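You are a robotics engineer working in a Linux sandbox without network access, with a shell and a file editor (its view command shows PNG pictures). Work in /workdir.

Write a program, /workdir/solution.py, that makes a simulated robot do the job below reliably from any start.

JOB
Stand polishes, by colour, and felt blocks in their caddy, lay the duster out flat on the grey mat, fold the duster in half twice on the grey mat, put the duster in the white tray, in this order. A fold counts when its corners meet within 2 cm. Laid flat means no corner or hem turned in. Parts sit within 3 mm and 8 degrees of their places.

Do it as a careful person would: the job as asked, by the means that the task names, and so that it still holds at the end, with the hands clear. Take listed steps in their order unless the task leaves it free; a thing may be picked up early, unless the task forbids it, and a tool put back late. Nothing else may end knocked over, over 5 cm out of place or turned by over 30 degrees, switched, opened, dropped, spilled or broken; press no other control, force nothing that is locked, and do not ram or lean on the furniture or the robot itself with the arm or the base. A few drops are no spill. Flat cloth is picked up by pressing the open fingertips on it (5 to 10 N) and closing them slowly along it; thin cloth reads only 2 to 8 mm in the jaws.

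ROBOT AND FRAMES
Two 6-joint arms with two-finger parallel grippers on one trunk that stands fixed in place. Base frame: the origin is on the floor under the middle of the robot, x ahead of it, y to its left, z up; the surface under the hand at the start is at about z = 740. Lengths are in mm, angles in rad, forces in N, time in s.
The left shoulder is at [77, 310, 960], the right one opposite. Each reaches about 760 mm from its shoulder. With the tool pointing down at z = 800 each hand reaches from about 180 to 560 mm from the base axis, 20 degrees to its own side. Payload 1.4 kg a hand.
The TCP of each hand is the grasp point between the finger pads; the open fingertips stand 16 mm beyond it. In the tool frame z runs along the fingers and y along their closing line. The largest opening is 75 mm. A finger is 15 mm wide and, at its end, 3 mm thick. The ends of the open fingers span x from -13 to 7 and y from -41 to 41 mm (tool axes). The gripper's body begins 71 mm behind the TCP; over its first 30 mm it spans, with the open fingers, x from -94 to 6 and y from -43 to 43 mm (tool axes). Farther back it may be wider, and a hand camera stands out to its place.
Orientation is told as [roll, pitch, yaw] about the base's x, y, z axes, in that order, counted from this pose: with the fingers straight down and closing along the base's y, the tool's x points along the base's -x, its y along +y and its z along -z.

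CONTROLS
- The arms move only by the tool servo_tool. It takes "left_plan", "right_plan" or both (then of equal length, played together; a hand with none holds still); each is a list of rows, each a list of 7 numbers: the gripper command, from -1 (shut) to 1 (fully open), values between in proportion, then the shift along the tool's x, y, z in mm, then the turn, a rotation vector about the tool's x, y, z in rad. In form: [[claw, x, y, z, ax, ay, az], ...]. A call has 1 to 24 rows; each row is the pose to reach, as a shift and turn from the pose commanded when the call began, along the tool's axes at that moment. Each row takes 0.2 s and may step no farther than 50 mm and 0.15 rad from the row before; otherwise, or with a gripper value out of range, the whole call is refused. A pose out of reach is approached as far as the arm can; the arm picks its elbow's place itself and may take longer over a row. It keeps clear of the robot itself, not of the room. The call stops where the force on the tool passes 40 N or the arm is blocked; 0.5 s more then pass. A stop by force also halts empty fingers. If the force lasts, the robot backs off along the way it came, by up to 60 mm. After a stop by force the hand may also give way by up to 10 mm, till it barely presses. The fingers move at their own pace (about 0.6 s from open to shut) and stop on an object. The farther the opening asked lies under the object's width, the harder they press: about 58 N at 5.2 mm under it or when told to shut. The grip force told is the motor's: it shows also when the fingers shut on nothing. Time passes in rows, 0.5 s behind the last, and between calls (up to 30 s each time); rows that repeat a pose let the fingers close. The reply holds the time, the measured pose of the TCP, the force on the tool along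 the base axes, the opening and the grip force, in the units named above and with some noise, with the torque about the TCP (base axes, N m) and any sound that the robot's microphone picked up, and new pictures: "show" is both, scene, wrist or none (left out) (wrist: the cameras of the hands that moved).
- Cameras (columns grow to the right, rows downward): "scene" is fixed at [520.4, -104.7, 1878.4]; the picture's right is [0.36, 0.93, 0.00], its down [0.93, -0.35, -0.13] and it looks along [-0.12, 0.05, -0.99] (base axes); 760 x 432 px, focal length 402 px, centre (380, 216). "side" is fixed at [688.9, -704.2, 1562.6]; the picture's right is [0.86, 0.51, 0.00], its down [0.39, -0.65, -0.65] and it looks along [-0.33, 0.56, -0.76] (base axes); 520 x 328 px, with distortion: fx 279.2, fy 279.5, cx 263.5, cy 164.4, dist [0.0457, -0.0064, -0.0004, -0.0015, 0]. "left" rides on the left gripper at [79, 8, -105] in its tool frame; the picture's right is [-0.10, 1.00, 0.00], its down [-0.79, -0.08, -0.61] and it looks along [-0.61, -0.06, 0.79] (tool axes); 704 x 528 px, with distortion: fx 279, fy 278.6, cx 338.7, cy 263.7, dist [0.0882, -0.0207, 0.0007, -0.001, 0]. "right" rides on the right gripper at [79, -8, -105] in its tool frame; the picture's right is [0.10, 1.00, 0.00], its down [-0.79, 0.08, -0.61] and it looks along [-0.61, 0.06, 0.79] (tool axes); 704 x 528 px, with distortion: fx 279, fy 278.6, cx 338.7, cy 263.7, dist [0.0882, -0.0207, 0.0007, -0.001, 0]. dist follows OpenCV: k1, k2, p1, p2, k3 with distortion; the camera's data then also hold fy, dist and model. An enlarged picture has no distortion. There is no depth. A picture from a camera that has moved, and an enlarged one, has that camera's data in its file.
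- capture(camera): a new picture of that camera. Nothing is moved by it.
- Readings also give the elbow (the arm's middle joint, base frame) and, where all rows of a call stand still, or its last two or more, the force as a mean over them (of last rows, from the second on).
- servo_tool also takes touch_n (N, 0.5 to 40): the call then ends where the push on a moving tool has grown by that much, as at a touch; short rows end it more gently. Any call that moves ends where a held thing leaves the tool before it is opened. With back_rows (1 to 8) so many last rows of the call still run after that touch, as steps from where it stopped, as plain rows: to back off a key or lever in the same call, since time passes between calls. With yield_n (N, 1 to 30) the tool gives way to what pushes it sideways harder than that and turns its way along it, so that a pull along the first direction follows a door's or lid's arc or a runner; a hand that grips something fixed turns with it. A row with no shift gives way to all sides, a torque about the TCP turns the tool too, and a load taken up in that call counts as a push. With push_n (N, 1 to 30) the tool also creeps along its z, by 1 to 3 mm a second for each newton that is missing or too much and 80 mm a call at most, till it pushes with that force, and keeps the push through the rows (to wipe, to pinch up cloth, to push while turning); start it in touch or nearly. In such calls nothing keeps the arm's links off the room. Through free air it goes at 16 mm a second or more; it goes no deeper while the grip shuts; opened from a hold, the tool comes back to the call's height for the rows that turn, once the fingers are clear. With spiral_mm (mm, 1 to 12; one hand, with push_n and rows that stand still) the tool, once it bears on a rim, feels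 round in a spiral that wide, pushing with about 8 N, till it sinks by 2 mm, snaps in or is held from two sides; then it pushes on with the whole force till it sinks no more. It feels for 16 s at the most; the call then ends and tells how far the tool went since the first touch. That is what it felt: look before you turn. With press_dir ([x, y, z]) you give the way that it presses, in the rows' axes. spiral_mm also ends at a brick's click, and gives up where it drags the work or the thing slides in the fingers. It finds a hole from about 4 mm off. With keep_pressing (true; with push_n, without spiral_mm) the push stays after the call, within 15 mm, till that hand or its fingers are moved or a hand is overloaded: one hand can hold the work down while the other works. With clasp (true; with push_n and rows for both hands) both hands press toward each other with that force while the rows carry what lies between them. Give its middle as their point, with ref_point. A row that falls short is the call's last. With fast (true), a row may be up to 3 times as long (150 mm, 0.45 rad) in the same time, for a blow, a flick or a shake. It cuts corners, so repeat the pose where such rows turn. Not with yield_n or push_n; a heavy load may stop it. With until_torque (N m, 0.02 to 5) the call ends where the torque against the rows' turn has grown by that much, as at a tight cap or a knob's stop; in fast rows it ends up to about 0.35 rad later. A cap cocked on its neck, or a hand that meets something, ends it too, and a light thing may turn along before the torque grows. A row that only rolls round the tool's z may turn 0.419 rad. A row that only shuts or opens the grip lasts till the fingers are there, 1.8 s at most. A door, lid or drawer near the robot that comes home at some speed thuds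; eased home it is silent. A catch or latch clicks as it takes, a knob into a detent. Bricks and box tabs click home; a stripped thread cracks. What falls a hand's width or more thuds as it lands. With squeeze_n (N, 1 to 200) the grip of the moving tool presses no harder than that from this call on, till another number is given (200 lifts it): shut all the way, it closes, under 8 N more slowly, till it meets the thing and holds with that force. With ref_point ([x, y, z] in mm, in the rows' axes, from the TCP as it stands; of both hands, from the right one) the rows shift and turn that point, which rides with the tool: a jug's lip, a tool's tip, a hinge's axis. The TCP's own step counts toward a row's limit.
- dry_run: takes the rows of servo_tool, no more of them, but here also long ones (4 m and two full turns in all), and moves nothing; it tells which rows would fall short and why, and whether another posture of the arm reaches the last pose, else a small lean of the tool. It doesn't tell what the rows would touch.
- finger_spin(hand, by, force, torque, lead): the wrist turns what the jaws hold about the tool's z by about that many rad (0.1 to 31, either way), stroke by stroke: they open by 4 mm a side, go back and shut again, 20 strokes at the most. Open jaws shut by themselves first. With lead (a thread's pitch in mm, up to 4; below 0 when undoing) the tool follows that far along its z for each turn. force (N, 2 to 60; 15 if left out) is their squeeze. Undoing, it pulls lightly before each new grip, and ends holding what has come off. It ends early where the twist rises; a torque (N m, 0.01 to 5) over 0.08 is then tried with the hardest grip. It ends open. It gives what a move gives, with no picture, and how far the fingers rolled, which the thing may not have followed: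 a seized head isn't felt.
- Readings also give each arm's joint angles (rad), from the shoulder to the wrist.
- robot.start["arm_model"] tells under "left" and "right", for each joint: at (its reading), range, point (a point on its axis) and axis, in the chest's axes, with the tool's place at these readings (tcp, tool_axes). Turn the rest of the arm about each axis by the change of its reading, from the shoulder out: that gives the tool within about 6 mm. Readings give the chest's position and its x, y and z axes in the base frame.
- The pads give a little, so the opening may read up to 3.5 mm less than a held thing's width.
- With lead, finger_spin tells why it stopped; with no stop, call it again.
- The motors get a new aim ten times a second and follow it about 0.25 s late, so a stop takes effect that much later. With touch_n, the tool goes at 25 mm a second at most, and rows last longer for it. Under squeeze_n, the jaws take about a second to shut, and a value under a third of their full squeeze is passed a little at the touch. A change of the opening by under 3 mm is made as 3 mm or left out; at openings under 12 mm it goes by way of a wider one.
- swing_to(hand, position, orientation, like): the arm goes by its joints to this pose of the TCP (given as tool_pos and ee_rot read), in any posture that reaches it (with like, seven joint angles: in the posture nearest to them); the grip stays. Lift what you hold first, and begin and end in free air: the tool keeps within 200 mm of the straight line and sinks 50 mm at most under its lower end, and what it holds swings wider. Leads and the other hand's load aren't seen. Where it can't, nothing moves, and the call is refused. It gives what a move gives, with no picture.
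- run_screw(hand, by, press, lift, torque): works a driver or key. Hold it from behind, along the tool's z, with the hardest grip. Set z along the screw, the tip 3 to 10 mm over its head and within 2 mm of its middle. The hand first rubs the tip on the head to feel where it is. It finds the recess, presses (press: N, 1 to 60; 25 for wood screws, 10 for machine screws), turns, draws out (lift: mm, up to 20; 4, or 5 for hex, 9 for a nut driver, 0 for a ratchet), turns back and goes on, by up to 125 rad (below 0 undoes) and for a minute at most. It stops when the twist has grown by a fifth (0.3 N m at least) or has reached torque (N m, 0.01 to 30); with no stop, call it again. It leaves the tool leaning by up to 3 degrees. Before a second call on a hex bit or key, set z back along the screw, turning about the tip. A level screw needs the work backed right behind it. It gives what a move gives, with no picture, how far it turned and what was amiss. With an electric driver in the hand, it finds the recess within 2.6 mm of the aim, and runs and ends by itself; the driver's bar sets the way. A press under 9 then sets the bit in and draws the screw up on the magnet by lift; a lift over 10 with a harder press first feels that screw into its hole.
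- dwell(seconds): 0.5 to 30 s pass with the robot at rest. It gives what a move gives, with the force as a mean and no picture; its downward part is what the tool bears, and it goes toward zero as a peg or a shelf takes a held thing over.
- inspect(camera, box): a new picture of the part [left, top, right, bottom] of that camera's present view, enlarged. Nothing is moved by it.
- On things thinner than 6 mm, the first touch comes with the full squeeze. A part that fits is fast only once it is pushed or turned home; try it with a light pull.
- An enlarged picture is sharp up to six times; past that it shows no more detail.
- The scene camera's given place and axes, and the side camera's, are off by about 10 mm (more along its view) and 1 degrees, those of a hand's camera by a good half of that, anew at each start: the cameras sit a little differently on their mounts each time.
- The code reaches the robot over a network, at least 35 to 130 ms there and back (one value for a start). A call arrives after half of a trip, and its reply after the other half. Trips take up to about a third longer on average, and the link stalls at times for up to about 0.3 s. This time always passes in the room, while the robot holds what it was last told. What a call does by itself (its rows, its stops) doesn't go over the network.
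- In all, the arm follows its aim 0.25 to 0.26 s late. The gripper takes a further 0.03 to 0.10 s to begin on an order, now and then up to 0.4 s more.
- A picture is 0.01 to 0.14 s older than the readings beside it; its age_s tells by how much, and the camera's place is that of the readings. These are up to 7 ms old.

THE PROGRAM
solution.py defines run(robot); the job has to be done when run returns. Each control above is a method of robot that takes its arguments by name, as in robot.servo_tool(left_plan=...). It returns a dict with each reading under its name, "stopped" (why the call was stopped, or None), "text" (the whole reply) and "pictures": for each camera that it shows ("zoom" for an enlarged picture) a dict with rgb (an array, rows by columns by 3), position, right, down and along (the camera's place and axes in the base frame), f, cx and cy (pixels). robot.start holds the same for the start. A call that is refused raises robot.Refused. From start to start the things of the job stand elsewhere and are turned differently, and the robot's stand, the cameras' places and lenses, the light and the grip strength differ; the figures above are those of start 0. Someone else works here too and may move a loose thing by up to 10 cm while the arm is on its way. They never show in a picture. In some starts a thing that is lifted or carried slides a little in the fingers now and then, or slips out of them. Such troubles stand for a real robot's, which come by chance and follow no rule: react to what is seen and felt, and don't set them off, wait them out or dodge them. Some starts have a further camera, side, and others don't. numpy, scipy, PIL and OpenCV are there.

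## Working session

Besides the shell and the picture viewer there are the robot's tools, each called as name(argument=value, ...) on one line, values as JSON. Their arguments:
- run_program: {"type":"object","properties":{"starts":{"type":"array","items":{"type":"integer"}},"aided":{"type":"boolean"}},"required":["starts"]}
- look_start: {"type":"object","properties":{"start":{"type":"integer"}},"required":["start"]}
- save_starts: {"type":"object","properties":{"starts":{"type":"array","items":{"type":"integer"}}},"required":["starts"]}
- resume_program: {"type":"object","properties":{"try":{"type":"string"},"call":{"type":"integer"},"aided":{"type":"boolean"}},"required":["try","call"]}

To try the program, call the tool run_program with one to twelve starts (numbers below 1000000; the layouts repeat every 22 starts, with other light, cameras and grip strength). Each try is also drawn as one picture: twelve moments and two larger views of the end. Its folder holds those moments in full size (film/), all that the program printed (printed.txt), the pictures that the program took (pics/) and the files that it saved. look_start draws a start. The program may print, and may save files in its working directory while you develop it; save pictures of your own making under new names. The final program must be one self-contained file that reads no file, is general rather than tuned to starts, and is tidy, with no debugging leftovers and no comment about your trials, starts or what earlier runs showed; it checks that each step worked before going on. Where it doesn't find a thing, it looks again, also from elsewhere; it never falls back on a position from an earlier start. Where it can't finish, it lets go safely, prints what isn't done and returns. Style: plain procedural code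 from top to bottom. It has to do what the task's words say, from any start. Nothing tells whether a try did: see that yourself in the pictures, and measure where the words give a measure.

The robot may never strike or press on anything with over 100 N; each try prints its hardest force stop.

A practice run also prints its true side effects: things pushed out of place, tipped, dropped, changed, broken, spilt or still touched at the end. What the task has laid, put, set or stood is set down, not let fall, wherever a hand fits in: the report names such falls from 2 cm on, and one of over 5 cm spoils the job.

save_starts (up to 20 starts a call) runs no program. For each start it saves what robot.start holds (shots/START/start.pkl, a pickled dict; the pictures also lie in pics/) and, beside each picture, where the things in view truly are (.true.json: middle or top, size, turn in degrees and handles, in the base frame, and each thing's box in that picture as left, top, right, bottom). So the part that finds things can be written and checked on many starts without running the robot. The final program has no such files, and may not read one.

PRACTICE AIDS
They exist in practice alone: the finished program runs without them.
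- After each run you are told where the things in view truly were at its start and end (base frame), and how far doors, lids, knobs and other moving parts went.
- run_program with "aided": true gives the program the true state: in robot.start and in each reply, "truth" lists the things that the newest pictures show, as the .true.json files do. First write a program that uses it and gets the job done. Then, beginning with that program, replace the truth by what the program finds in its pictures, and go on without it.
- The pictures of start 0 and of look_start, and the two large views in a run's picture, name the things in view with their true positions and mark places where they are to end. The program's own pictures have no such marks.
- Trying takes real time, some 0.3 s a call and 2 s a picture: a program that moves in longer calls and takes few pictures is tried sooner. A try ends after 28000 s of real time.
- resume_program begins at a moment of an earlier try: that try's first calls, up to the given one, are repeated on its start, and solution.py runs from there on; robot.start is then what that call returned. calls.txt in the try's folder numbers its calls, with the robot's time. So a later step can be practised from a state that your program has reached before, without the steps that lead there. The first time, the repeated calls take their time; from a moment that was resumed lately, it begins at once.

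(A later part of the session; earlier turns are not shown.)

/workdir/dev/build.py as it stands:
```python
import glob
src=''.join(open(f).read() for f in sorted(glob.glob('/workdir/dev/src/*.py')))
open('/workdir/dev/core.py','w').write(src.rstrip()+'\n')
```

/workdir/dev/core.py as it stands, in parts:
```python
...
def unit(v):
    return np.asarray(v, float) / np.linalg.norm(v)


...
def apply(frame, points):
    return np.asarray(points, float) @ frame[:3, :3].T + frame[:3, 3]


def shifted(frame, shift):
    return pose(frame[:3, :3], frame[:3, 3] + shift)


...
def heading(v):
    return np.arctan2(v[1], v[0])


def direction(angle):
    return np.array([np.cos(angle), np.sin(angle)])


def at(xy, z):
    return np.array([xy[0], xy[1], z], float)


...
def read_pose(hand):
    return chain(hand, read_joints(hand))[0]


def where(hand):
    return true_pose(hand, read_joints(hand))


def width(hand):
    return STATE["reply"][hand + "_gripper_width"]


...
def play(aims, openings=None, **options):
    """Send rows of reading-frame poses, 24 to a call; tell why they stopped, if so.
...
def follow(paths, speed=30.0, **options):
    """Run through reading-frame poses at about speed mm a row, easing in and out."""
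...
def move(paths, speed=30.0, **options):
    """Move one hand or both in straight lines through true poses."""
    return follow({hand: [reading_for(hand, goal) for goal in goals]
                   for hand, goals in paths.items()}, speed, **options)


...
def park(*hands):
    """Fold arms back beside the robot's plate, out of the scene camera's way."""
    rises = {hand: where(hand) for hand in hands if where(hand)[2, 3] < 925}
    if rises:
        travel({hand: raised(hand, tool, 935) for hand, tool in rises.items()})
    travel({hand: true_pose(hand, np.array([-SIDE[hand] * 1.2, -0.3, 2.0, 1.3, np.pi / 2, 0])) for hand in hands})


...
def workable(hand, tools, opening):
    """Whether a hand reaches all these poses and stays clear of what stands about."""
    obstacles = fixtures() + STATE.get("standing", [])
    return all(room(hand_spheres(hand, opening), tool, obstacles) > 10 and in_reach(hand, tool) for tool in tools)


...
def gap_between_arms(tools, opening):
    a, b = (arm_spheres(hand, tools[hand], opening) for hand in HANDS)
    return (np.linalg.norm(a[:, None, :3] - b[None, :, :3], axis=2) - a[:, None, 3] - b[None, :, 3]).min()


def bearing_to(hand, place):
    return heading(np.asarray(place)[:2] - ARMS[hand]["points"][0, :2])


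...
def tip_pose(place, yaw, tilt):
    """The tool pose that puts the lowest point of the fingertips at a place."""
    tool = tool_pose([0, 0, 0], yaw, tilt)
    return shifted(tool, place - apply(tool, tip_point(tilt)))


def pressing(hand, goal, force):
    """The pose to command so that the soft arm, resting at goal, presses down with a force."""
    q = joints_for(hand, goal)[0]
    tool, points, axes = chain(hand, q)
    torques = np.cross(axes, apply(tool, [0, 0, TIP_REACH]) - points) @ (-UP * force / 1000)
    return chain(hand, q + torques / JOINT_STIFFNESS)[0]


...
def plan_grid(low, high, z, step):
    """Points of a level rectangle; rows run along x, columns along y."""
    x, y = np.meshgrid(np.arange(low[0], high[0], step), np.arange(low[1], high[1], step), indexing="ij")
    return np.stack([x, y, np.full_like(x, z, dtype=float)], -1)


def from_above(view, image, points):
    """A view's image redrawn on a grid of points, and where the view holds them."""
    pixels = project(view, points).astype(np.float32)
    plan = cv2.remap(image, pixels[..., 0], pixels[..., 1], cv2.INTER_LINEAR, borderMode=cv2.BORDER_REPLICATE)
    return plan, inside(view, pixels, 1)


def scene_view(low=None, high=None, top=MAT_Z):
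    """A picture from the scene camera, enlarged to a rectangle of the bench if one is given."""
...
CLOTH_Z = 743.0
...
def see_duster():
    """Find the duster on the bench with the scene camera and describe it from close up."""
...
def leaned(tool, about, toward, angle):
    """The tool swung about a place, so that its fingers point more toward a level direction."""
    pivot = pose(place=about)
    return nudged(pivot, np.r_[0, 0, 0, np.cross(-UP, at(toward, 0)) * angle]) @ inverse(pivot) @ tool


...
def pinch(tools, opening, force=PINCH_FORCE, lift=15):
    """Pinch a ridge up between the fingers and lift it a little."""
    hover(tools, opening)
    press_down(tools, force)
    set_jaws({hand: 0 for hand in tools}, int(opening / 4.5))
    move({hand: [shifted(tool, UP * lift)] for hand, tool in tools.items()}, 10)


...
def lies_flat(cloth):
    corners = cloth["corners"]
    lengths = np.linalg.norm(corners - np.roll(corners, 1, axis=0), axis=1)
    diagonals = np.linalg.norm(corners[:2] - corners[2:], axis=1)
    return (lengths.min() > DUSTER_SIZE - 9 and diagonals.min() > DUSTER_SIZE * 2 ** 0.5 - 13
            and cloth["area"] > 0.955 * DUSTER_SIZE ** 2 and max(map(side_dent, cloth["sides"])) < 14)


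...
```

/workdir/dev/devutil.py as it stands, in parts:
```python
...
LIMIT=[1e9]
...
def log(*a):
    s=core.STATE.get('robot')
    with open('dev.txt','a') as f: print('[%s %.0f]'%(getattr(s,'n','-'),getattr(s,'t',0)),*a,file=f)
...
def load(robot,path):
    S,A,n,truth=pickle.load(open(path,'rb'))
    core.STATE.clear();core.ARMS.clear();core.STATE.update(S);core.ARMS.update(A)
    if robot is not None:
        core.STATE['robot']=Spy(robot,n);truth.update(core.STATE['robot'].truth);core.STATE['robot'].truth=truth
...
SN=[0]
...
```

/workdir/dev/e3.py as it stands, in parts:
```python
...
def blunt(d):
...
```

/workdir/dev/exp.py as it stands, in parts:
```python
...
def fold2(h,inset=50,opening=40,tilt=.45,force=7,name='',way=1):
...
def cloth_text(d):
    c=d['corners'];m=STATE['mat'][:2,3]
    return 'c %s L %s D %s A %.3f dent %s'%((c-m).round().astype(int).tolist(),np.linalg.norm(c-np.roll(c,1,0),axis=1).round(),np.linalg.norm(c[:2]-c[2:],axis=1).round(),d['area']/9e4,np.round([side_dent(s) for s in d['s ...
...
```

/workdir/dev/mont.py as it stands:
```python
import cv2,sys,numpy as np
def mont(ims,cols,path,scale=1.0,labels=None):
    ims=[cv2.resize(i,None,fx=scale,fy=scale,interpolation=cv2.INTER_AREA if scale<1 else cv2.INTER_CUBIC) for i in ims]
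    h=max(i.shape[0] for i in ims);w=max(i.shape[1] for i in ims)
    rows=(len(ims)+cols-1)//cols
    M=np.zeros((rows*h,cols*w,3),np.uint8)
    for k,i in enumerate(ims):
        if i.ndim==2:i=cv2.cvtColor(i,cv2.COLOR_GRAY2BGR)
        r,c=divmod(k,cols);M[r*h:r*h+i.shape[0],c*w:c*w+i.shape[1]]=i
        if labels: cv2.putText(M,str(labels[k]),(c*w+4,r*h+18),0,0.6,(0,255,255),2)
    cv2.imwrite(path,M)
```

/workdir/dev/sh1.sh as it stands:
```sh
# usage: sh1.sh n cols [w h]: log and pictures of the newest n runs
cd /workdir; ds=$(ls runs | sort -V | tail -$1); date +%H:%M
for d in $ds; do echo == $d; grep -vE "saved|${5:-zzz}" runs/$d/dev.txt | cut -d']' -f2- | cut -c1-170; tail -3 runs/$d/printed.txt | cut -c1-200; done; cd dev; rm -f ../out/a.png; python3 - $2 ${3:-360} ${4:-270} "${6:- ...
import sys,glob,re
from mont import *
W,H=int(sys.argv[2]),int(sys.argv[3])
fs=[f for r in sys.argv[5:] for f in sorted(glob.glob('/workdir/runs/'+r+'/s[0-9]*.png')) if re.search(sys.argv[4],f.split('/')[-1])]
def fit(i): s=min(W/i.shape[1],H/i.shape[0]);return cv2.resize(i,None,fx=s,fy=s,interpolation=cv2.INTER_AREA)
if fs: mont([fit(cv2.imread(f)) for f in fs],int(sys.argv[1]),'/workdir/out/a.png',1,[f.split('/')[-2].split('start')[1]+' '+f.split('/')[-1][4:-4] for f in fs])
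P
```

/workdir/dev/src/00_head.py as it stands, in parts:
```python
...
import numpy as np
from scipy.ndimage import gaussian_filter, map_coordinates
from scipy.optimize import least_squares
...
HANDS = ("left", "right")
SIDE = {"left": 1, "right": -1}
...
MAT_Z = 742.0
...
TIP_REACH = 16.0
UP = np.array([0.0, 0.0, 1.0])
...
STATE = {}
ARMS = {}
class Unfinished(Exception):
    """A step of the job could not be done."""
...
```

run_program(starts=[1,2,5,7,9,15,16,17], aided=true)

```text
start 1: the program ran to its end; ended at 306 s after 154 calls; force stops 0; side effects: none; picture: runs/066_start1/film.png
truly, at the start (base frame, mm): polish caddy middle [568.0, 323.0, 757.0], turned -109.0 degrees; coarse polish middle [425.0, 316.0, 786.0], turned 13.0 degrees; medium polish middle [385.0, 208.0, 786.0], turned 0.0 degrees; fine polish middle [366.0, 272.0, 786.0], turned -140.0 degrees; felt block middle [437.0, 439.0, 772.0], turned -112.0 degrees; felt block middle [294.0, 265.0, 772.0], turned 75.0 degrees; duster middle [391.0, -354.0, 740.0], its own corners [[244.0, -189.0, 735.0], [239.0, -490.0, 716.0], [530.0, -512.0, 741.0], [546.0, -211.0, 745.0]], 100% lying open; grey mat top [475.0, -30.0, 742.0], turned -90.0 degrees; white tray top [661.0, -379.0, 744.0], turned -86.0 degrees; tray middle [661.0, -379.0, 752.0], turned -86.0 degrees
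truly, at the end (base frame, mm): polish caddy middle [568.0, 323.0, 757.0], turned -109.0 degrees; coarse polish middle [425.0, 316.0, 786.0], turned 13.0 degrees; medium polish middle [384.0, 211.0, 786.0], turned 6.0 degrees; fine polish middle [366.0, 272.0, 786.0], turned -140.0 degrees; felt block middle [437.0, 439.0, 772.0], turned -112.0 degrees; felt block middle [294.0, 265.0, 772.0], turned 75.0 degrees; duster middle [387.0, 45.0, 747.0], its own corners [[459.0, 131.0, 744.0], [438.0, 115.0, 743.0], [458.0, 113.0, 743.0], [458.0, 126.0, 743.0]], 28% lying open; grey mat top [475.0, -30.0, 742.0], turned -90.0 degrees; white tray top [661.0, -379.0, 744.0], turned -86.0 degrees

start 2: the program ran to its end; ended at 284 s after 153 calls; force stops 0; side effects: none; picture: runs/066_start2/film.png
truly, at the start (base frame, mm): polish caddy middle [528.0, 469.0, 757.0], turned -79.0 degrees; coarse polish middle [329.0, 467.0, 786.0], turned -139.0 degrees; medium polish middle [348.0, 402.0, 786.0], turned 11.0 degrees; fine polish middle [424.0, 612.0, 786.0], turned 8.0 degrees; felt block middle [352.0, 632.0, 772.0], turned 163.0 degrees; felt block middle [259.0, 403.0, 772.0], turned 5.0 degrees; duster middle [345.0, -204.0, 741.0], its own corners [[193.0, -43.0, 736.0], [187.0, -345.0, 730.0], [488.0, -359.0, 741.0], [496.0, -57.0, 746.0]], 100% lying open; grey mat top [425.0, 120.0, 742.0], turned -90.0 degrees; white tray top [633.0, -188.0, 744.0], turned -73.0 degrees; tray middle [633.0, -188.0, 752.0], turned -73.0 degrees
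truly, at the end (base frame, mm): polish caddy middle [528.0, 469.0, 757.0], turned -79.0 degrees; coarse polish middle [329.0, 467.0, 786.0], turned -139.0 degrees; medium polish middle [348.0, 402.0, 786.0], turned 11.0 degrees; fine polish middle [424.0, 612.0, 786.0], turned 8.0 degrees; felt block middle [352.0, 632.0, 772.0], turned 163.0 degrees; felt block middle [259.0, 403.0, 772.0], turned 5.0 degrees; duster middle [338.0, 53.0, 748.0], its own corners [[417.0, 115.0, 747.0], [398.0, 129.0, 743.0], [416.0, 133.0, 743.0], [410.0, 114.0, 745.0]], 27% lying open; grey mat top [425.0, 120.0, 742.0], turned -90.0 degrees; white tray top [633.0, -188.0, 744.0], turned -73.0 degrees

start 5: the program ran to its end; ended at 304 s after 159 calls; force stops 0; side effects: none; picture: runs/066_start5/film.png
truly, at the start (base frame, mm): polish caddy middle [496.0, 501.0, 757.0], turned -97.0 degrees; coarse polish middle [398.0, 559.0, 786.0], turned 70.0 degrees; medium polish middle [373.0, 433.0, 786.0], turned 101.0 degrees; fine polish middle [336.0, 500.0, 786.0], turned -142.0 degrees; felt block middle [281.0, 608.0, 772.0], turned -58.0 degrees; felt block middle [265.0, 412.0, 772.0], turned -84.0 degrees; duster middle [357.0, -162.0, 741.0], its own corners [[203.0, -3.0, 741.0], [199.0, -304.0, 741.0], [503.0, -314.0, 741.0], [506.0, -14.0, 744.0]], 100% lying open; grey mat top [425.0, 170.0, 742.0], turned -90.0 degrees; white tray top [615.0, -155.0, 744.0], turned -88.0 degrees; tray middle [615.0, -155.0, 752.0], turned -88.0 degrees
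truly, at the end (base frame, mm): polish caddy middle [496.0, 501.0, 757.0], turned -97.0 degrees; coarse polish middle [398.0, 559.0, 786.0], turned 70.0 degrees; medium polish middle [373.0, 433.0, 786.0], turned 101.0 degrees; fine polish middle [336.0, 500.0, 786.0], turned -142.0 degrees; felt block middle [281.0, 608.0, 772.0], turned -58.0 degrees; felt block middle [265.0, 412.0, 772.0], turned -84.0 degrees; duster middle [335.0, 109.0, 748.0], its own corners [[410.0, 192.0, 746.0], [389.0, 178.0, 743.0], [408.0, 177.0, 743.0], [411.0, 185.0, 744.0]], 27% lying open; grey mat top [425.0, 170.0, 742.0], turned -90.0 degrees; white tray top [615.0, -155.0, 744.0], turned -88.0 degrees

start 7: the program ran to its end; ended at 185 s after 104 calls; force stops 0; side effects: none; picture: runs/066_start7/film.png
truly, at the start (base frame, mm): polish caddy middle [581.0, 479.0, 757.0], turned -109.0 degrees; coarse polish middle [408.0, 454.0, 786.0], turned 50.0 degrees; medium polish middle [449.0, 345.0, 786.0], turned 28.0 degrees; fine polish middle [425.0, 568.0, 786.0], turned 168.0 degrees; felt block middle [321.0, 576.0, 772.0], turned 9.0 degrees; felt block middle [315.0, 399.0, 772.0], turned 22.0 degrees; duster middle [399.0, -238.0, 742.0], its own corners [[263.0, -64.0, 743.0], [237.0, -363.0, 718.0], [529.0, -403.0, 741.0], [562.0, -117.0, 741.0]], 100% lying open; grey mat top [475.0, 120.0, 742.0], turned -90.0 degrees; white tray top [671.0, -224.0, 744.0], turned -64.0 degrees
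truly, at the end (base frame, mm): polish caddy middle [581.0, 479.0, 757.0], turned -109.0 degrees; coarse polish middle [408.0, 454.0, 786.0], turned 50.0 degrees; medium polish middle [449.0, 345.0, 786.0], turned 28.0 degrees; fine polish middle [425.0, 568.0, 786.0], turned 168.0 degrees; felt block middle [321.0, 576.0, 772.0], turned 9.0 degrees; felt block middle [315.0, 399.0, 772.0], turned 22.0 degrees; duster middle [483.0, 161.0, 743.0], its own corners [[325.0, 311.0, 743.0], [336.0, 10.0, 743.0], [636.0, 28.0, 743.0], [580.0, 211.0, 743.0]], 96% lying open; grey mat top [475.0, 120.0, 742.0], turned -90.0 degrees; white tray top [671.0, -224.0, 744.0], turned -64.0 degrees; tray middle [671.0, -224.0, 752.0], turned -64.0 degrees; small enamel tin middle [770.0, 530.0, 776.0], turned -65.0 degrees; wood stain tin middle [750.0, 650.0, 799.0], turned -105.0 degrees

start 9: the program ran to its end; ended at 292 s after 153 calls; force stops 0; side effects: none; picture: runs/066_start9/film.png
truly, at the start (base frame, mm): polish caddy middle [543.0, 451.0, 757.0], turned -108.0 degrees; coarse polish middle [373.0, 373.0, 786.0], turned -140.0 degrees; medium polish middle [405.0, 307.0, 786.0], turned -84.0 degrees; fine polish middle [308.0, 565.0, 786.0], turned -32.0 degrees; felt block middle [340.0, 494.0, 772.0], turned 58.0 degrees; felt block middle [278.0, 361.0, 772.0], turned 131.0 degrees; duster middle [349.0, -351.0, 741.0], its own corners [[188.0, -199.0, 735.0], [197.0, -501.0, 741.0], [501.0, -496.0, 741.0], [491.0, -195.0, 742.0]], 100% lying open; grey mat top [425.0, 70.0, 742.0], turned -90.0 degrees; white tray top [657.0, -248.0, 744.0], turned -89.0 degrees
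truly, at the end (base frame, mm): polish caddy middle [543.0, 451.0, 757.0], turned -108.0 degrees; coarse polish middle [373.0, 373.0, 786.0], turned -140.0 degrees; medium polish middle [405.0, 307.0, 786.0], turned -84.0 degrees; fine polish middle [308.0, 565.0, 786.0], turned -32.0 degrees; felt block middle [340.0, 494.0, 772.0], turned 58.0 degrees; felt block middle [278.0, 361.0, 772.0], turned 131.0 degrees; duster middle [331.0, 34.0, 748.0], its own corners [[412.0, 121.0, 743.0], [383.0, 93.0, 743.0], [396.0, 95.0, 743.0], [413.0, 104.0, 743.0]], 27% lying open; grey mat top [425.0, 70.0, 742.0], turned -90.0 degrees; white tray top [657.0, -248.0, 744.0], turned -89.0 degrees

start 15: the program ran to its end; ended at 285 s after 158 calls; force stops 0; side effects: none; picture: runs/066_start15/film.png
truly, at the start (base frame, mm): polish caddy middle [541.0, 361.0, 757.0], turned 87.0 degrees; coarse polish middle [432.0, 414.0, 786.0], turned -63.0 degrees; medium polish middle [353.0, 265.0, 786.0], turned 44.0 degrees; fine polish middle [367.0, 396.0, 786.0], turned 45.0 degrees; felt block middle [357.0, 524.0, 772.0], turned 155.0 degrees; felt block middle [280.0, 295.0, 772.0], turned 79.0 degrees; duster middle [352.0, -344.0, 741.0], its own corners [[195.0, -187.0, 740.0], [196.0, -489.0, 740.0], [500.0, -494.0, 741.0], [499.0, -192.0, 742.0]], 100% lying open; grey mat top [425.0, 20.0, 742.0], turned -90.0 degrees; white tray top [654.0, -319.0, 744.0], turned -93.0 degrees
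truly, at the end (base frame, mm): polish caddy middle [541.0, 361.0, 757.0], turned 87.0 degrees; coarse polish middle [432.0, 414.0, 786.0], turned -63.0 degrees; medium polish middle [353.0, 265.0, 786.0], turned 44.0 degrees; fine polish middle [367.0, 396.0, 786.0], turned 45.0 degrees; felt block middle [357.0, 524.0, 772.0], turned 155.0 degrees; felt block middle [280.0, 295.0, 772.0], turned 79.0 degrees; duster middle [329.0, 57.0, 749.0], its own corners [[409.0, 144.0, 743.0], [381.0, 125.0, 743.0], [403.0, 106.0, 743.0], [409.0, 133.0, 743.0]], 28% lying open; grey mat top [425.0, 20.0, 742.0], turned -90.0 degrees; white tray top [654.0, -319.0, 744.0], turned -93.0 degrees

start 16: the program ran to its end; ended at 316 s after 164 calls; force stops 0; side effects: none; picture: runs/066_start16/film.png
truly, at the start (base frame, mm): polish caddy middle [532.0, 384.0, 757.0], turned -87.0 degrees; coarse polish middle [416.0, 338.0, 786.0], turned 100.0 degrees; medium polish middle [412.0, 267.0, 786.0], turned 71.0 degrees; fine polish middle [465.0, 550.0, 786.0], turned 46.0 degrees; felt block middle [344.0, 400.0, 772.0], turned -5.0 degrees; felt block middle [249.0, 352.0, 772.0], turned 44.0 degrees; duster middle [346.0, -309.0, 741.0], its own corners [[185.0, -161.0, 726.0], [198.0, -463.0, 741.0], [502.0, -451.0, 741.0], [484.0, -150.0, 746.0]], 100% lying open; grey mat top [425.0, 20.0, 742.0], turned -90.0 degrees; white tray top [610.0, -291.0, 744.0], turned -83.0 degrees
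truly, at the end (base frame, mm): polish caddy middle [532.0, 384.0, 757.0], turned -87.0 degrees; coarse polish middle [416.0, 338.0, 786.0], turned 100.0 degrees; medium polish middle [412.0, 267.0, 786.0], turned 71.0 degrees; fine polish middle [465.0, 550.0, 786.0], turned 46.0 degrees; felt block middle [344.0, 400.0, 772.0], turned -5.0 degrees; felt block middle [249.0, 352.0, 772.0], turned 44.0 degrees; duster middle [336.0, 68.0, 748.0], its own corners [[415.0, 140.0, 746.0], [387.0, 143.0, 743.0], [412.0, 139.0, 743.0], [412.0, 134.0, 745.0]], 26% lying open; grey mat top [425.0, 20.0, 742.0], turned -90.0 degrees; white tray top [610.0, -291.0, 744.0], turned -83.0 degrees

start 17: the program ran to its end; ended at 289 s after 151 calls; force stops 0; side effects: none; picture: runs/066_start17/film.png
truly, at the start (base frame, mm): polish caddy middle [547.0, 505.0, 757.0], turned -78.0 degrees; coarse polish middle [371.0, 515.0, 786.0], turned 88.0 degrees; medium polish middle [374.0, 378.0, 786.0], turned -178.0 degrees; fine polish middle [378.0, 587.0, 786.0], turned -29.0 degrees; felt block middle [310.0, 519.0, 772.0], turned -108.0 degrees; felt block middle [445.0, 428.0, 772.0], turned -136.0 degrees; duster middle [393.0, -177.0, 740.0], its own corners [[241.0, -16.0, 735.0], [237.0, -318.0, 727.0], [537.0, -331.0, 741.0], [543.0, -30.0, 742.0]], 100% lying open; grey mat top [475.0, 170.0, 742.0], turned -90.0 degrees; white tray top [660.0, -178.0, 744.0], turned -83.0 degrees
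truly, at the end (base frame, mm): polish caddy middle [547.0, 505.0, 757.0], turned -78.0 degrees; coarse polish middle [371.0, 515.0, 786.0], turned 88.0 degrees; medium polish middle [374.0, 378.0, 786.0], turned -178.0 degrees; fine polish middle [378.0, 587.0, 786.0], turned -29.0 degrees; felt block middle [310.0, 519.0, 772.0], turned -108.0 degrees; felt block middle [445.0, 428.0, 772.0], turned -136.0 degrees; duster middle [379.0, 102.0, 748.0], its own corners [[462.0, 184.0, 743.0], [439.0, 160.0, 743.0], [453.0, 151.0, 743.0], [462.0, 172.0, 743.0]], 28% lying open; grey mat top [475.0, 170.0, 742.0], turned -90.0 degrees; white tray top [660.0, -178.0, 744.0], turned -83.0 degrees
```

```bash
cd /workdir/dev; sh sh1.sh 8 8 190 150 '\] L |PARAM' 'fold|up'
```

```text
07:02
== 066_start1
 W1 1 [2.4, 2.4] tilt [0.35, 0.35] tip [[-1, 1], [-1, 0]] g [19, 19, -19, -19]
 F1 [[-5, 5], [-1, 5]]
 tilt [0.3, 0.7] gap 11 [11, 11] B-T [[-5, -2], [-6, -4]]
 M W [2.4, 1.8] tip [[-1, 1], [-1, -2]] g [19, 19, -14, -14] pred [[-3, 2], [8, 4]]
 M hang [[-16, -4, -6], [-28, -5, 6], [20, 2, 0], [24, 6, 0]] 7 [2.4, 1.8]
 F2 down [[5, -8], [-16, -6], [5, 4], [6, 10]] [2.4, 1.8] rel [[5, -8], [-15, -6], [5, 5], [6, 10]] max 26.4
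== 066_start2
 W1 1 [2.1, 2.1] tilt [0.35, 0.35] tip [[-1, 0], [-1, -2]] g [16, 18, -18, -20]
 F1 [[-7, 7], [-2, 6]]
 tilt [0.3, 0.7] gap 13 [12, 13] B-T [[-6, -6], [-6, -6]]
 M W [4.0, 1.8] tip [[-1, 1], [0, -2]] g [17, 20, -15, -17] pred [[-6, -9], [8, -9]]
 M hang [[-11, 13, -6], [-21, 4, 2], [14, -7, 5], [19, -9, 0]] 6 [3.9, 1.8]
 F2 down [[6, 11], [-12, 6], [0, -9], [6, -9]] [3.9, 1.8] rel [[6, 10], [-12, 6], [0, -9], [7, -8]] max 23.6
== 066_start5
 W1 1 [2.2, 2.2] tilt [0.35, 0.35] tip [[0, 1], [-1, -1]] g [19, 19, -17, -14]
 F1 [[-6, 4], [-1, 4]]
 tilt [0.3, 0.7] gap 11 [11, 11] B-T [[-4, -1], [-5, -5]]
 M W [2.5, 1.8] tip [[0, 1], [0, -2]] g [20, 20, -13, -13] pred [[-4, 1], [5, 6]]
 M hang [[-16, 0, -4], [-15, -5, 5], [14, -2, -2], [18, 6, 2]] 10 [2.5, 1.8]
 F2 down [[4, -6], [-16, -5], [6, 2], [6, 9]] [2.5, 1.8] rel [[4, -6], [-16, -5], [6, 2], [6, 9]] max 25.2
== 066_start7
 call 102 servo_tool stopped: None ["right hand out of reach, approached as far as the arm can: row 3 (row 3: the arm can't take that pose from this posture; short by 20.
== 066_start9
 W1 1 [2.1, 2.1] tilt [0.35, 0.35] tip [[0, 1], [-1, -1]] g [19, 18, -19, -13]
 F1 [[-10, 8], [-2, 5]]
 tilt [0.3, 0.7] gap 12 [12, 12] B-T [[-6, -4], [-8, -9]]
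 M W [2.1, 1.9] tip [[1, 2], [-1, -3]] g [33, 41, -10, -10] pred [[2, -1], [24, -3]]
 M hang [[-1, -2, -3], [-12, -10, 2], [0, -4, -3], [13, 17, 3]] 11 [2.1, 1.9]
 F2 down [[-4, -8], [-18, -10], [12, 1], [10, 18]] [2.1, 1.9] rel [[-5, -8], [-18, -10], [12, 1], [11, 18]] max 40.3
== 066_start15
 W1 1 [2.2, 2.2] tilt [0.35, 0.35] tip [[-1, 2], [-1, -1]] g [18, 19, -15, -18]
 F1 [[-8, 5], [-3, 3]]
 tilt [0.3, 0.7] gap 12 [12, 12] B-T [[-4, -5], [-5, -6]]
 call 138 servo_tool stopped: stopped in row 6 (right hand): the held thing left the tool; the commanded pose is now the measured one []
 M W [2.4, 2.4] tip [[0, 0], [0, -1]] g [19, 19, -14, -14] pred [[-4, 6], [5, 10]]
 M hang [[-16, -6, -4], [-18, 2, 6], [16, -3, -2], [18, 7, 1]] 5 [2.4, 2.2]
 F2 down [[3, -20], [-19, -2], [8, 6], [7, 16]] [2.4, 2.2] rel [[2, -21], [-20, -2], [8, 6], [8, 17]] max 38.5
== 066_start16
 W1 1 [2.0, 2.0] tilt [0.35, 0.35] tip [[-1, 1], [-2, -1]] g [19, 18, -20, -17]
 F1 [[-6, 5], [-2, 4]]
 tilt [0.3, 0.7] gap 14 [13, 13] B-T [[-5, -2], [-5, -5]]
 M W [3.4, 4.8] tip [[0, 0], [-2, -1]] g [21, 20, -15, -14] pred [[-2, 4], [8, 7]]
 M hang [[-8, 7, -6], [-9, 7, 6], [-1, -10, -1], [17, -3, 0]] 8 [3.1, 2.0]
 F2 down [[6, 0], [-20, 4], [5, -5], [8, 1]] [3.1, 2.0] rel [[6, 0], [-20, 4], [6, -5], [8, 1]] max 28.2
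== 066_start17
 W1 1 [2.1, 2.1] tilt [0.35, 0.35] tip [[-1, 1], [-1, -1]] g [15, 18, -19, -18]
 F1 [[-6, 4], [-3, 2]]
 tilt [0.3, 0.7] gap 13 [13, 13] B-T [[-2, -3], [-3, -7]]
 M W [2.5, 2.4] tip [[0, 1], [-1, -2]] g [16, 16, -14, -14] pred [[-2, 12], [3, 16]]
 M hang [[-12, -10, -4], [-14, -5, 2], [8, 3, 0], [18, 12, 4]] 12 [2.4, 2.4]
 F2 down [[0, -16], [-15, -7], [8, 6], [8, 17]] [2.4, 2.4] rel [[-1, -16], [-15, -7], [8, 5], [8, 17]] max 34.2
```

View /workdir/out/a.png

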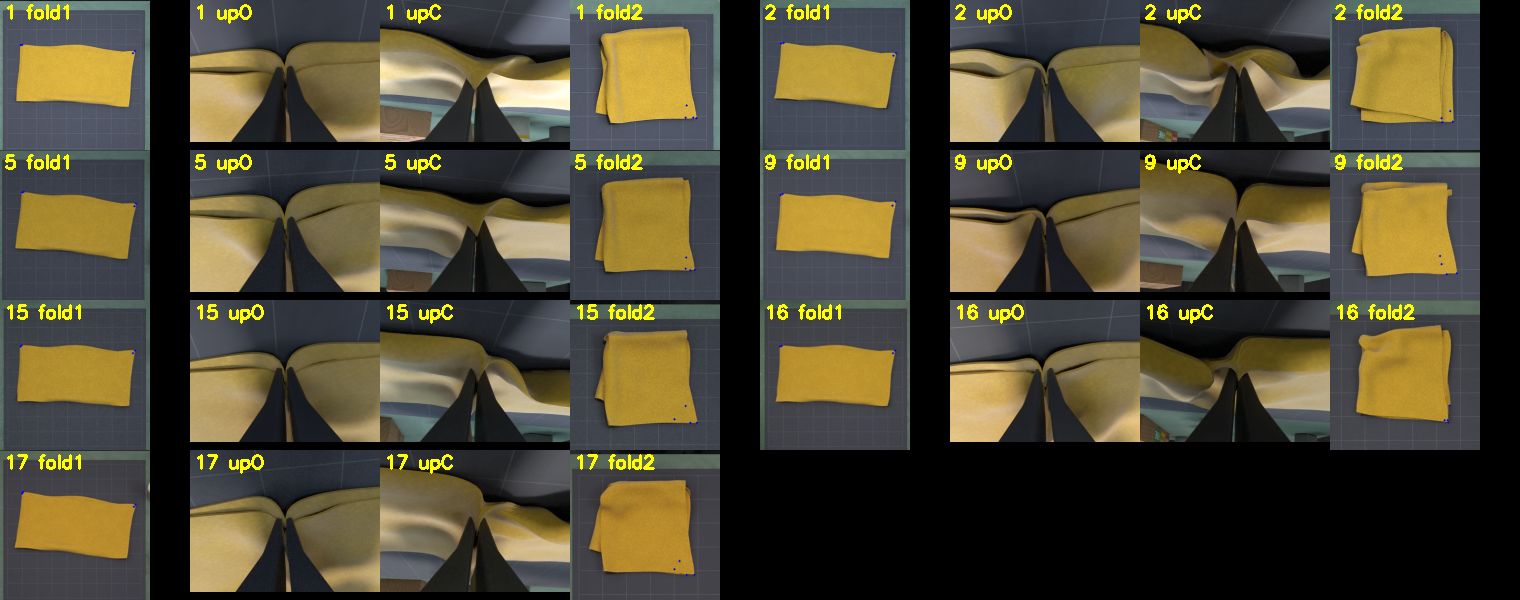

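```bash
cd /workdir/dev; sed -i 's/^from scipy.ndimage import gaussian_filter, map_coordinates/from scipy.ndimage import gaussian_filter, map_coordinates, minimum_filter1d/' src/00_head.py
cat > src/77_shaking_out.py <<'P'


# ---------------------------------------------------------------- shaking the duster out

AHEAD = np.array([1.0, 0.0])
CORNER_OPENING = 40.0
HANG_HEIGHT = 325.0


def sharp_corners(outline):
    """The places where an outline turns sharply outward, each with its inner angle."""
    back, ahead = ((np.roll(outline, shift, axis=0) - outline) @ [1, 1j] for shift in (30, -30))
    angles = np.angle(back / ahead) % (2 * np.pi) + 1e-9 * np.arange(len(outline))
    marks = np.flatnonzero((angles == minimum_filter1d(angles, 61, mode="wrap")) & (angles < 2.45))
    return [(outline[k], angles[k]) for k in marks]


def spot_near(outline, corner, yaw, margin):
    """The place nearest to a corner where both open fingertips stand on the cloth; or None."""
    soles = [along * direction(yaw) + aside * CORNER_OPENING / 2 * direction(yaw + np.pi / 2)
             for along in (0, 10) for aside in (-1, 1)]
    polygon, offsets = outline[::3].astype(np.float32), plan_grid((-90, -90), (90, 90), 0, 2.5)[..., :2].reshape(-1, 2)
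    for offset in offsets[np.argsort(np.linalg.norm(offsets, axis=1))]:
        if all(cv2.pointPolygonTest(polygon, (corner + offset + sole).tolist(), True) > margin for sole in soles):
            return corner + offset
    return None


def upright_grip(hand, spot, yaw, opening, least=0.34):
    """The most upright workable pose for a pinch at a spot, with its tilt; or None."""
    for tilt in np.arange(least, 0.77, 0.04):
        tool = tip_pose(at(spot, CLOTH_Z), yaw, tilt)
        if workable(hand, [tool, shifted(tool, UP * 30)], opening):
            return {"spot": spot, "yaw": yaw, "tilt": tilt, "tool": tool}
    return None


def corner_grips(outline, way, margin):
    """Grips for both hands at two corners, if possible on the far (way 1) or near side; else for one hand."""
    corners = sharp_corners(outline)
    worth = [way * place[0] - 70 * abs(angle - 1.4) for place, angle in corners]
    pairs = [(a, b) for a, b in itertools.permutations(range(len(corners)), 2)
             if corners[a][0][1] > corners[b][0][1] + 60]
    for pair in sorted(pairs, key=lambda pair: -worth[pair[0]] - worth[pair[1]]):
        places = dict(zip(HANDS, (corners[k][0] for k in pair)))
        facing = heading(places["left"] - places["right"]) - np.pi / 2
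        for swing, least in ((0, 0.34), (0.8, 0.46), (np.pi / 2, 0.54)):
            grips = {}
            for hand, place in places.items():
                yaw = facing - SIDE[hand] * swing
                spot = spot_near(outline, place, yaw, margin)
                grips[hand] = spot is not None and upright_grip(hand, spot, yaw, CORNER_OPENING, least)
            if all(grips.values()) and gap_between_arms({h: g["tool"] for h, g in grips.items()}, CORNER_OPENING) > 14:
                return {hand: dict(grip, swing=swing) for hand, grip in grips.items()}
    for k, hand, swing in itertools.product(np.argsort(worth)[::-1], HANDS, (0, 0.8)):
        yaw = bearing_to(hand, corners[k][0]) - SIDE[hand] * swing
        spot = spot_near(outline, corners[k][0], yaw, margin)
        grip = spot is not None and upright_grip(hand, spot, yaw, CORNER_OPENING)
        if grip:
            return {hand: dict(grip, swing=0)}
    raise Unfinished("the duster lies out of reach")


def carrying(hand, grip, spot, lean=0.0):
    """A workable pose with the fingertips at a spot or as near to it as may be, leaned as little as need be."""
    home = at(ARMS[hand]["points"][0, :2] + [340, -SIDE[hand] * 120], np.clip(spot[2], 0, 950))
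    leans = sorted(np.arange(-0.5, 0.85, 0.1), key=lambda angle: abs(angle - lean))
    for back, angle in itertools.product(range(0, 200, 12), leans):
        place = spot + unit(home - spot) * back
        tool = leaned(tip_pose(place, grip["yaw"], grip["tilt"]), place, AHEAD, angle)
        if workable(hand, [tool], 10):
            return tool
    raise Unfinished("the duster can't be carried there")


def tips(hand):
    return apply(where(hand), [0, 0, TIP_REACH])


def stretch(grips, middle, span):
    """Draw the hands apart until the cloth between them holds them back; gives their distance."""
    for asked in np.arange(span + 10, 440, 20):
        move({hand: [carrying(hand, grip, middle + [0, SIDE[hand] * asked / 2, 0])] for hand, grip in grips.items()}, 15)
        span = np.linalg.norm(tips("left") - tips("right"))
        told = [apply(ARMS[hand]["command"], [0, 0, TIP_REACH]) - apply(read_pose(hand), [0, 0, TIP_REACH]) for hand in HANDS]
        log("stretch", round(asked), round(span), round(told[0][1] - told[1][1])) if STATE.get("verbose") else 0
        if told[0][1] - told[1][1] > 24 or not all(map(has_cloth, HANDS)):
            break
    return span


def has_cloth(hand):
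    return width(hand) > 1.0


def shake_out(cloth, way, margin):
    """Lift the duster by two corners till it hangs, and lay it down with those corners far (way 1) or near."""
    grips = corner_grips(cloth["outline"], way, margin)
    pinch({hand: grip["tool"] for hand, grip in grips.items()}, CORNER_OPENING, 8, 40)
    log("SO", way, [(h[0], g["spot"].round().tolist(), round(g["yaw"], 1), round(g["tilt"], 2), width(h)) for h, g in grips.items()])
    for hand in [hand for hand in grips if not has_cloth(hand)]:
        move({hand: [shifted(where(hand), [0, SIDE[hand] * 50, 40])]})
        park(hand)
        del grips[hand]
    if not grips:
        return False
    rest = np.array([np.clip(STATE["mat"][0, 3], 450, 460), STATE["mat"][1, 3]])
    spots = np.array([grip["spot"] for grip in grips.values()])
    span = np.linalg.norm(spots[0] - spots[-1])
    move({hand: [carrying(hand, grip, at(grip["spot"], 860))] for hand, grip in grips.items()}, 20)
    for hand, grip in grips.items():
        grip.update(yaw=-SIDE[hand] * grip["swing"], tilt=min(grip["tilt"], 0.4 + grip["swing"] / 8))

    def carry(*marks, speed=22):
        move({hand: [carrying(hand, grip, at(rest + [way * x, SIDE[hand] * span / 2], MAT_Z + z)) for x, z in marks]
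              for hand, grip in grips.items()}, speed)

    carry((0, 220))
    if len(grips) == 2:
        span = stretch(grips, at(rest, MAT_Z + 220), span) - 6
    log("span", round(span), [width(h) for h in grips])
    carry((-90, HANG_HEIGHT - 10), (-180, HANG_HEIGHT))
    log("hang", corners()[:, 2].round() - 742) if STATE.get("verbose") else 0
    carry((-150, 290), (-90, 235), (-10, 160), (70, 80), (120, 30), (142, 8), speed=18)
    down = {hand: carrying(hand, grip, at(rest + [way * 143, SIDE[hand] * span / 2], CLOTH_Z)) for hand, grip in grips.items()}
    follow({hand: [pressing(hand, tool, 4)] for hand, tool in down.items()}, 6)
    shares = np.r_[np.linspace(0, 1, 9)[1:], 1]
    play({hand: [shifted(ARMS[hand]["command"], [0, SIDE[hand] * share * 20 * (grip["swing"] == 0), 0]) for share in shares]
          for hand, grip in grips.items()}, {hand: (CORNER_OPENING + 4) * shares for hand in grips})
    move({hand: [shifted(where(hand), UP * 35), shifted(where(hand), [0, SIDE[hand] * 20, 80])] for hand in grips}, 12)
    park(*grips)
    return True
P
python3 build.py; cat >> e5.py <<'P'
import devutil
core.log=log;core.corners=corners
def wide(name):
    m=STATE['mat'][:2,3];tb();v=scene_view(m-[270,300],m+[270,300]);im=from_above(v,v['rgb'],plan_grid(m-[270,300],m+[270,300],743,2))[0][...,::-1].copy()
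    for p in corners(): cv2.circle(im,tuple(np.round((p[:2]-m+[270,300])[::-1]/2).astype(int).tolist()),3,(255,0,0),-1)
    SN[0]+=1;cv2.imwrite('s%02d_%s.png'%(SN[0],name),im)
def reset(way,n=4):
    for i in range(n):
        d=see_duster();shake_out(d,way,6);way=-way;wide('p%d'%i);d=see_duster();log('R',cloth_text(d),blunt(d),STATE['robot'].truth['duster']['lies_open'])
        if lies_flat(d): return True
P
cat > ../solution.py <<'P'
import sys,os; sys.path.insert(0,'/workdir/dev')
from e5 import *
@guarded
def run(robot):
    load(robot,'/workdir/runs/066_start5/fold2.pkl');LIMIT[0]=800;STATE['verbose']=1
    reset(1)
P
grep saved ../runs/066_start5/dev.txt | tail -1
```

```text
[159 304] saved fold2
```

resume_program(try="066_start5", call=159, aided=true)

```text
start 5: the program ran to its end; ended at 584 s after 122 calls; force stops 0; side effects: none; picture: runs/067_start5/film.png
truly, at the start (base frame, mm): polish caddy middle [496.0, 501.0, 757.0], turned -97.0 degrees; coarse polish middle [398.0, 559.0, 786.0], turned 70.0 degrees; medium polish middle [373.0, 433.0, 786.0], turned 101.0 degrees; fine polish middle [336.0, 500.0, 786.0], turned -142.0 degrees; felt block middle [281.0, 608.0, 772.0], turned -58.0 degrees; felt block middle [265.0, 412.0, 772.0], turned -84.0 degrees; duster middle [357.0, -162.0, 741.0], its own corners [[203.0, -3.0, 741.0], [199.0, -304.0, 741.0], [503.0, -314.0, 741.0], [506.0, -14.0, 744.0]], 100% lying open; grey mat top [425.0, 170.0, 742.0], turned -90.0 degrees; white tray top [615.0, -155.0, 744.0], turned -88.0 degrees; tray middle [615.0, -155.0, 752.0], turned -88.0 degrees
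truly, at the end (base frame, mm): polish caddy middle [496.0, 501.0, 757.0], turned -97.0 degrees; coarse polish middle [398.0, 559.0, 786.0], turned 70.0 degrees; medium polish middle [373.0, 433.0, 786.0], turned 101.0 degrees; fine polish middle [336.0, 500.0, 786.0], turned -142.0 degrees; felt block middle [281.0, 608.0, 772.0], turned -58.0 degrees; felt block middle [265.0, 412.0, 772.0], turned -84.0 degrees; duster middle [410.0, 153.0, 748.0], its own corners [[567.0, 256.0, 743.0], [276.0, 244.0, 743.0], [270.0, 167.0, 743.0], [514.0, 133.0, 743.0]], 54% lying open; grey mat top [425.0, 170.0, 742.0], turned -90.0 degrees; white tray top [615.0, -155.0, 744.0], turned -88.0 degrees
```

```bash
cd /workdir/dev; sh sh1.sh 1 5 300 270 PARAM
```

```text
07:22
== 067_start5
 call 170 servo_tool stopped: stopped in row 7 (left hand): the held thing left the tool; the commanded pose is now the measured one []
 SO 1 [('l', [386.0, 176.0], np.float64(-1.6), np.float64(0.54), 4.0), ('r', [388.0, 48.0], np.float64(1.6), np.float64(0.54), 3.2)]
 stretch 139 119 8
 stretch 159 121 26
 span 115 [4.0, 3.2]
 hang [312.  75.  71. 313.]
 R c [[-77, -72], [170, -93], [192, 53], [-96, 64]] L [137. 248. 148. 288.] D [297. 309.] A 0.442 dent [ 6.  4. 13. 10.] [1.0, 2.0, 2.6, 10.5] 0.48
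 call 199 servo_tool stopped: stopped in row 6 (right hand): the held thing left the tool; the commanded pose is now the measured one []
 SO -1 [('l', [356.0, 228.0], np.float64(-1.4), np.float64(0.54), 3.8), ('r', [376.0, 106.0], np.float64(1.7), np.float64(0.54), 3.2)]
 stretch 134 117 5
 stretch 154 123 18
 stretch 174 128 34
 span 122 [3.8, 3.2]
 hang [ 78. 301. 300.  63.]
 R c [[-118, -83], [102, -113], [123, 36], [-141, 61]] L [146. 222. 150. 265.] D [269. 299.] A 0.401 dent [ 8.  3. 11. 18.] [2.9, 0.2, 0.9, 14.3] 0.44
 call 231 servo_tool stopped: stopped in row 3 (right hand): the held thing left the tool; the commanded pose is now the measured one []
 SO 1 [('l', [524.0, 194.0], np.float64(-1.7), np.float64(0.54), 2.0), ('r', [505.0, 67.0], np.float64(1.4), np.float64(0.54), 1.6)]
 stretch 138 118 7
 stretch 158 122 23
 stretch 178 125 40
 span 119 [2.0, 1.6]
 call 240 servo_tool stopped: None ['right hand out of reach, approached as far as the arm can: row 11 (row 11: joint 4 at its end (1 is at the shoulder); short by 8.0 mm
 hang [310.  70.  28. 177.]
 call 241 servo_tool stopped: None ['right hand out of reach, approached as far as the arm can: row 24 (row 24: the arm is stretched; short by 19.0 mm and 0.017 rad)']
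 call 245 servo_tool stopped: None ["left hand out of reach, approached as far as the arm can: row 7 (row 7: the arm can't take that pose from this posture; short by 12.0
 R c [[-81, -112], [146, -88], [199, 63], [-91, 43]] L [155. 228. 160. 291.] D [330. 271.] A 0.456 dent [10. 16.  6. 13.] [13.0, 7.3, 4.6, 2.7] 0.5
 SO -1 [('l', [364.0, 203.0], np.float64(-1.5), np.float64(0.54), 2.3), ('r', [368.0, 69.0], np.float64(1.6), np.float64(0.54), 3.8)]
 stretch 144 134 -1
 stretch 164 137 15
 stretch 184 140 32
 span 134 [2.3, 3.8]
 hang [ 83. 312. 290.  68.]
 R c [[-144, -85], [129, -71], [141, 85], [-147, 75]] L [160. 273. 156. 288.] D [332. 312.] A 0.498 dent [ 8.  2.  9. 13.] [27.8, 3.8, 0.6, 3.9] 0.54
```

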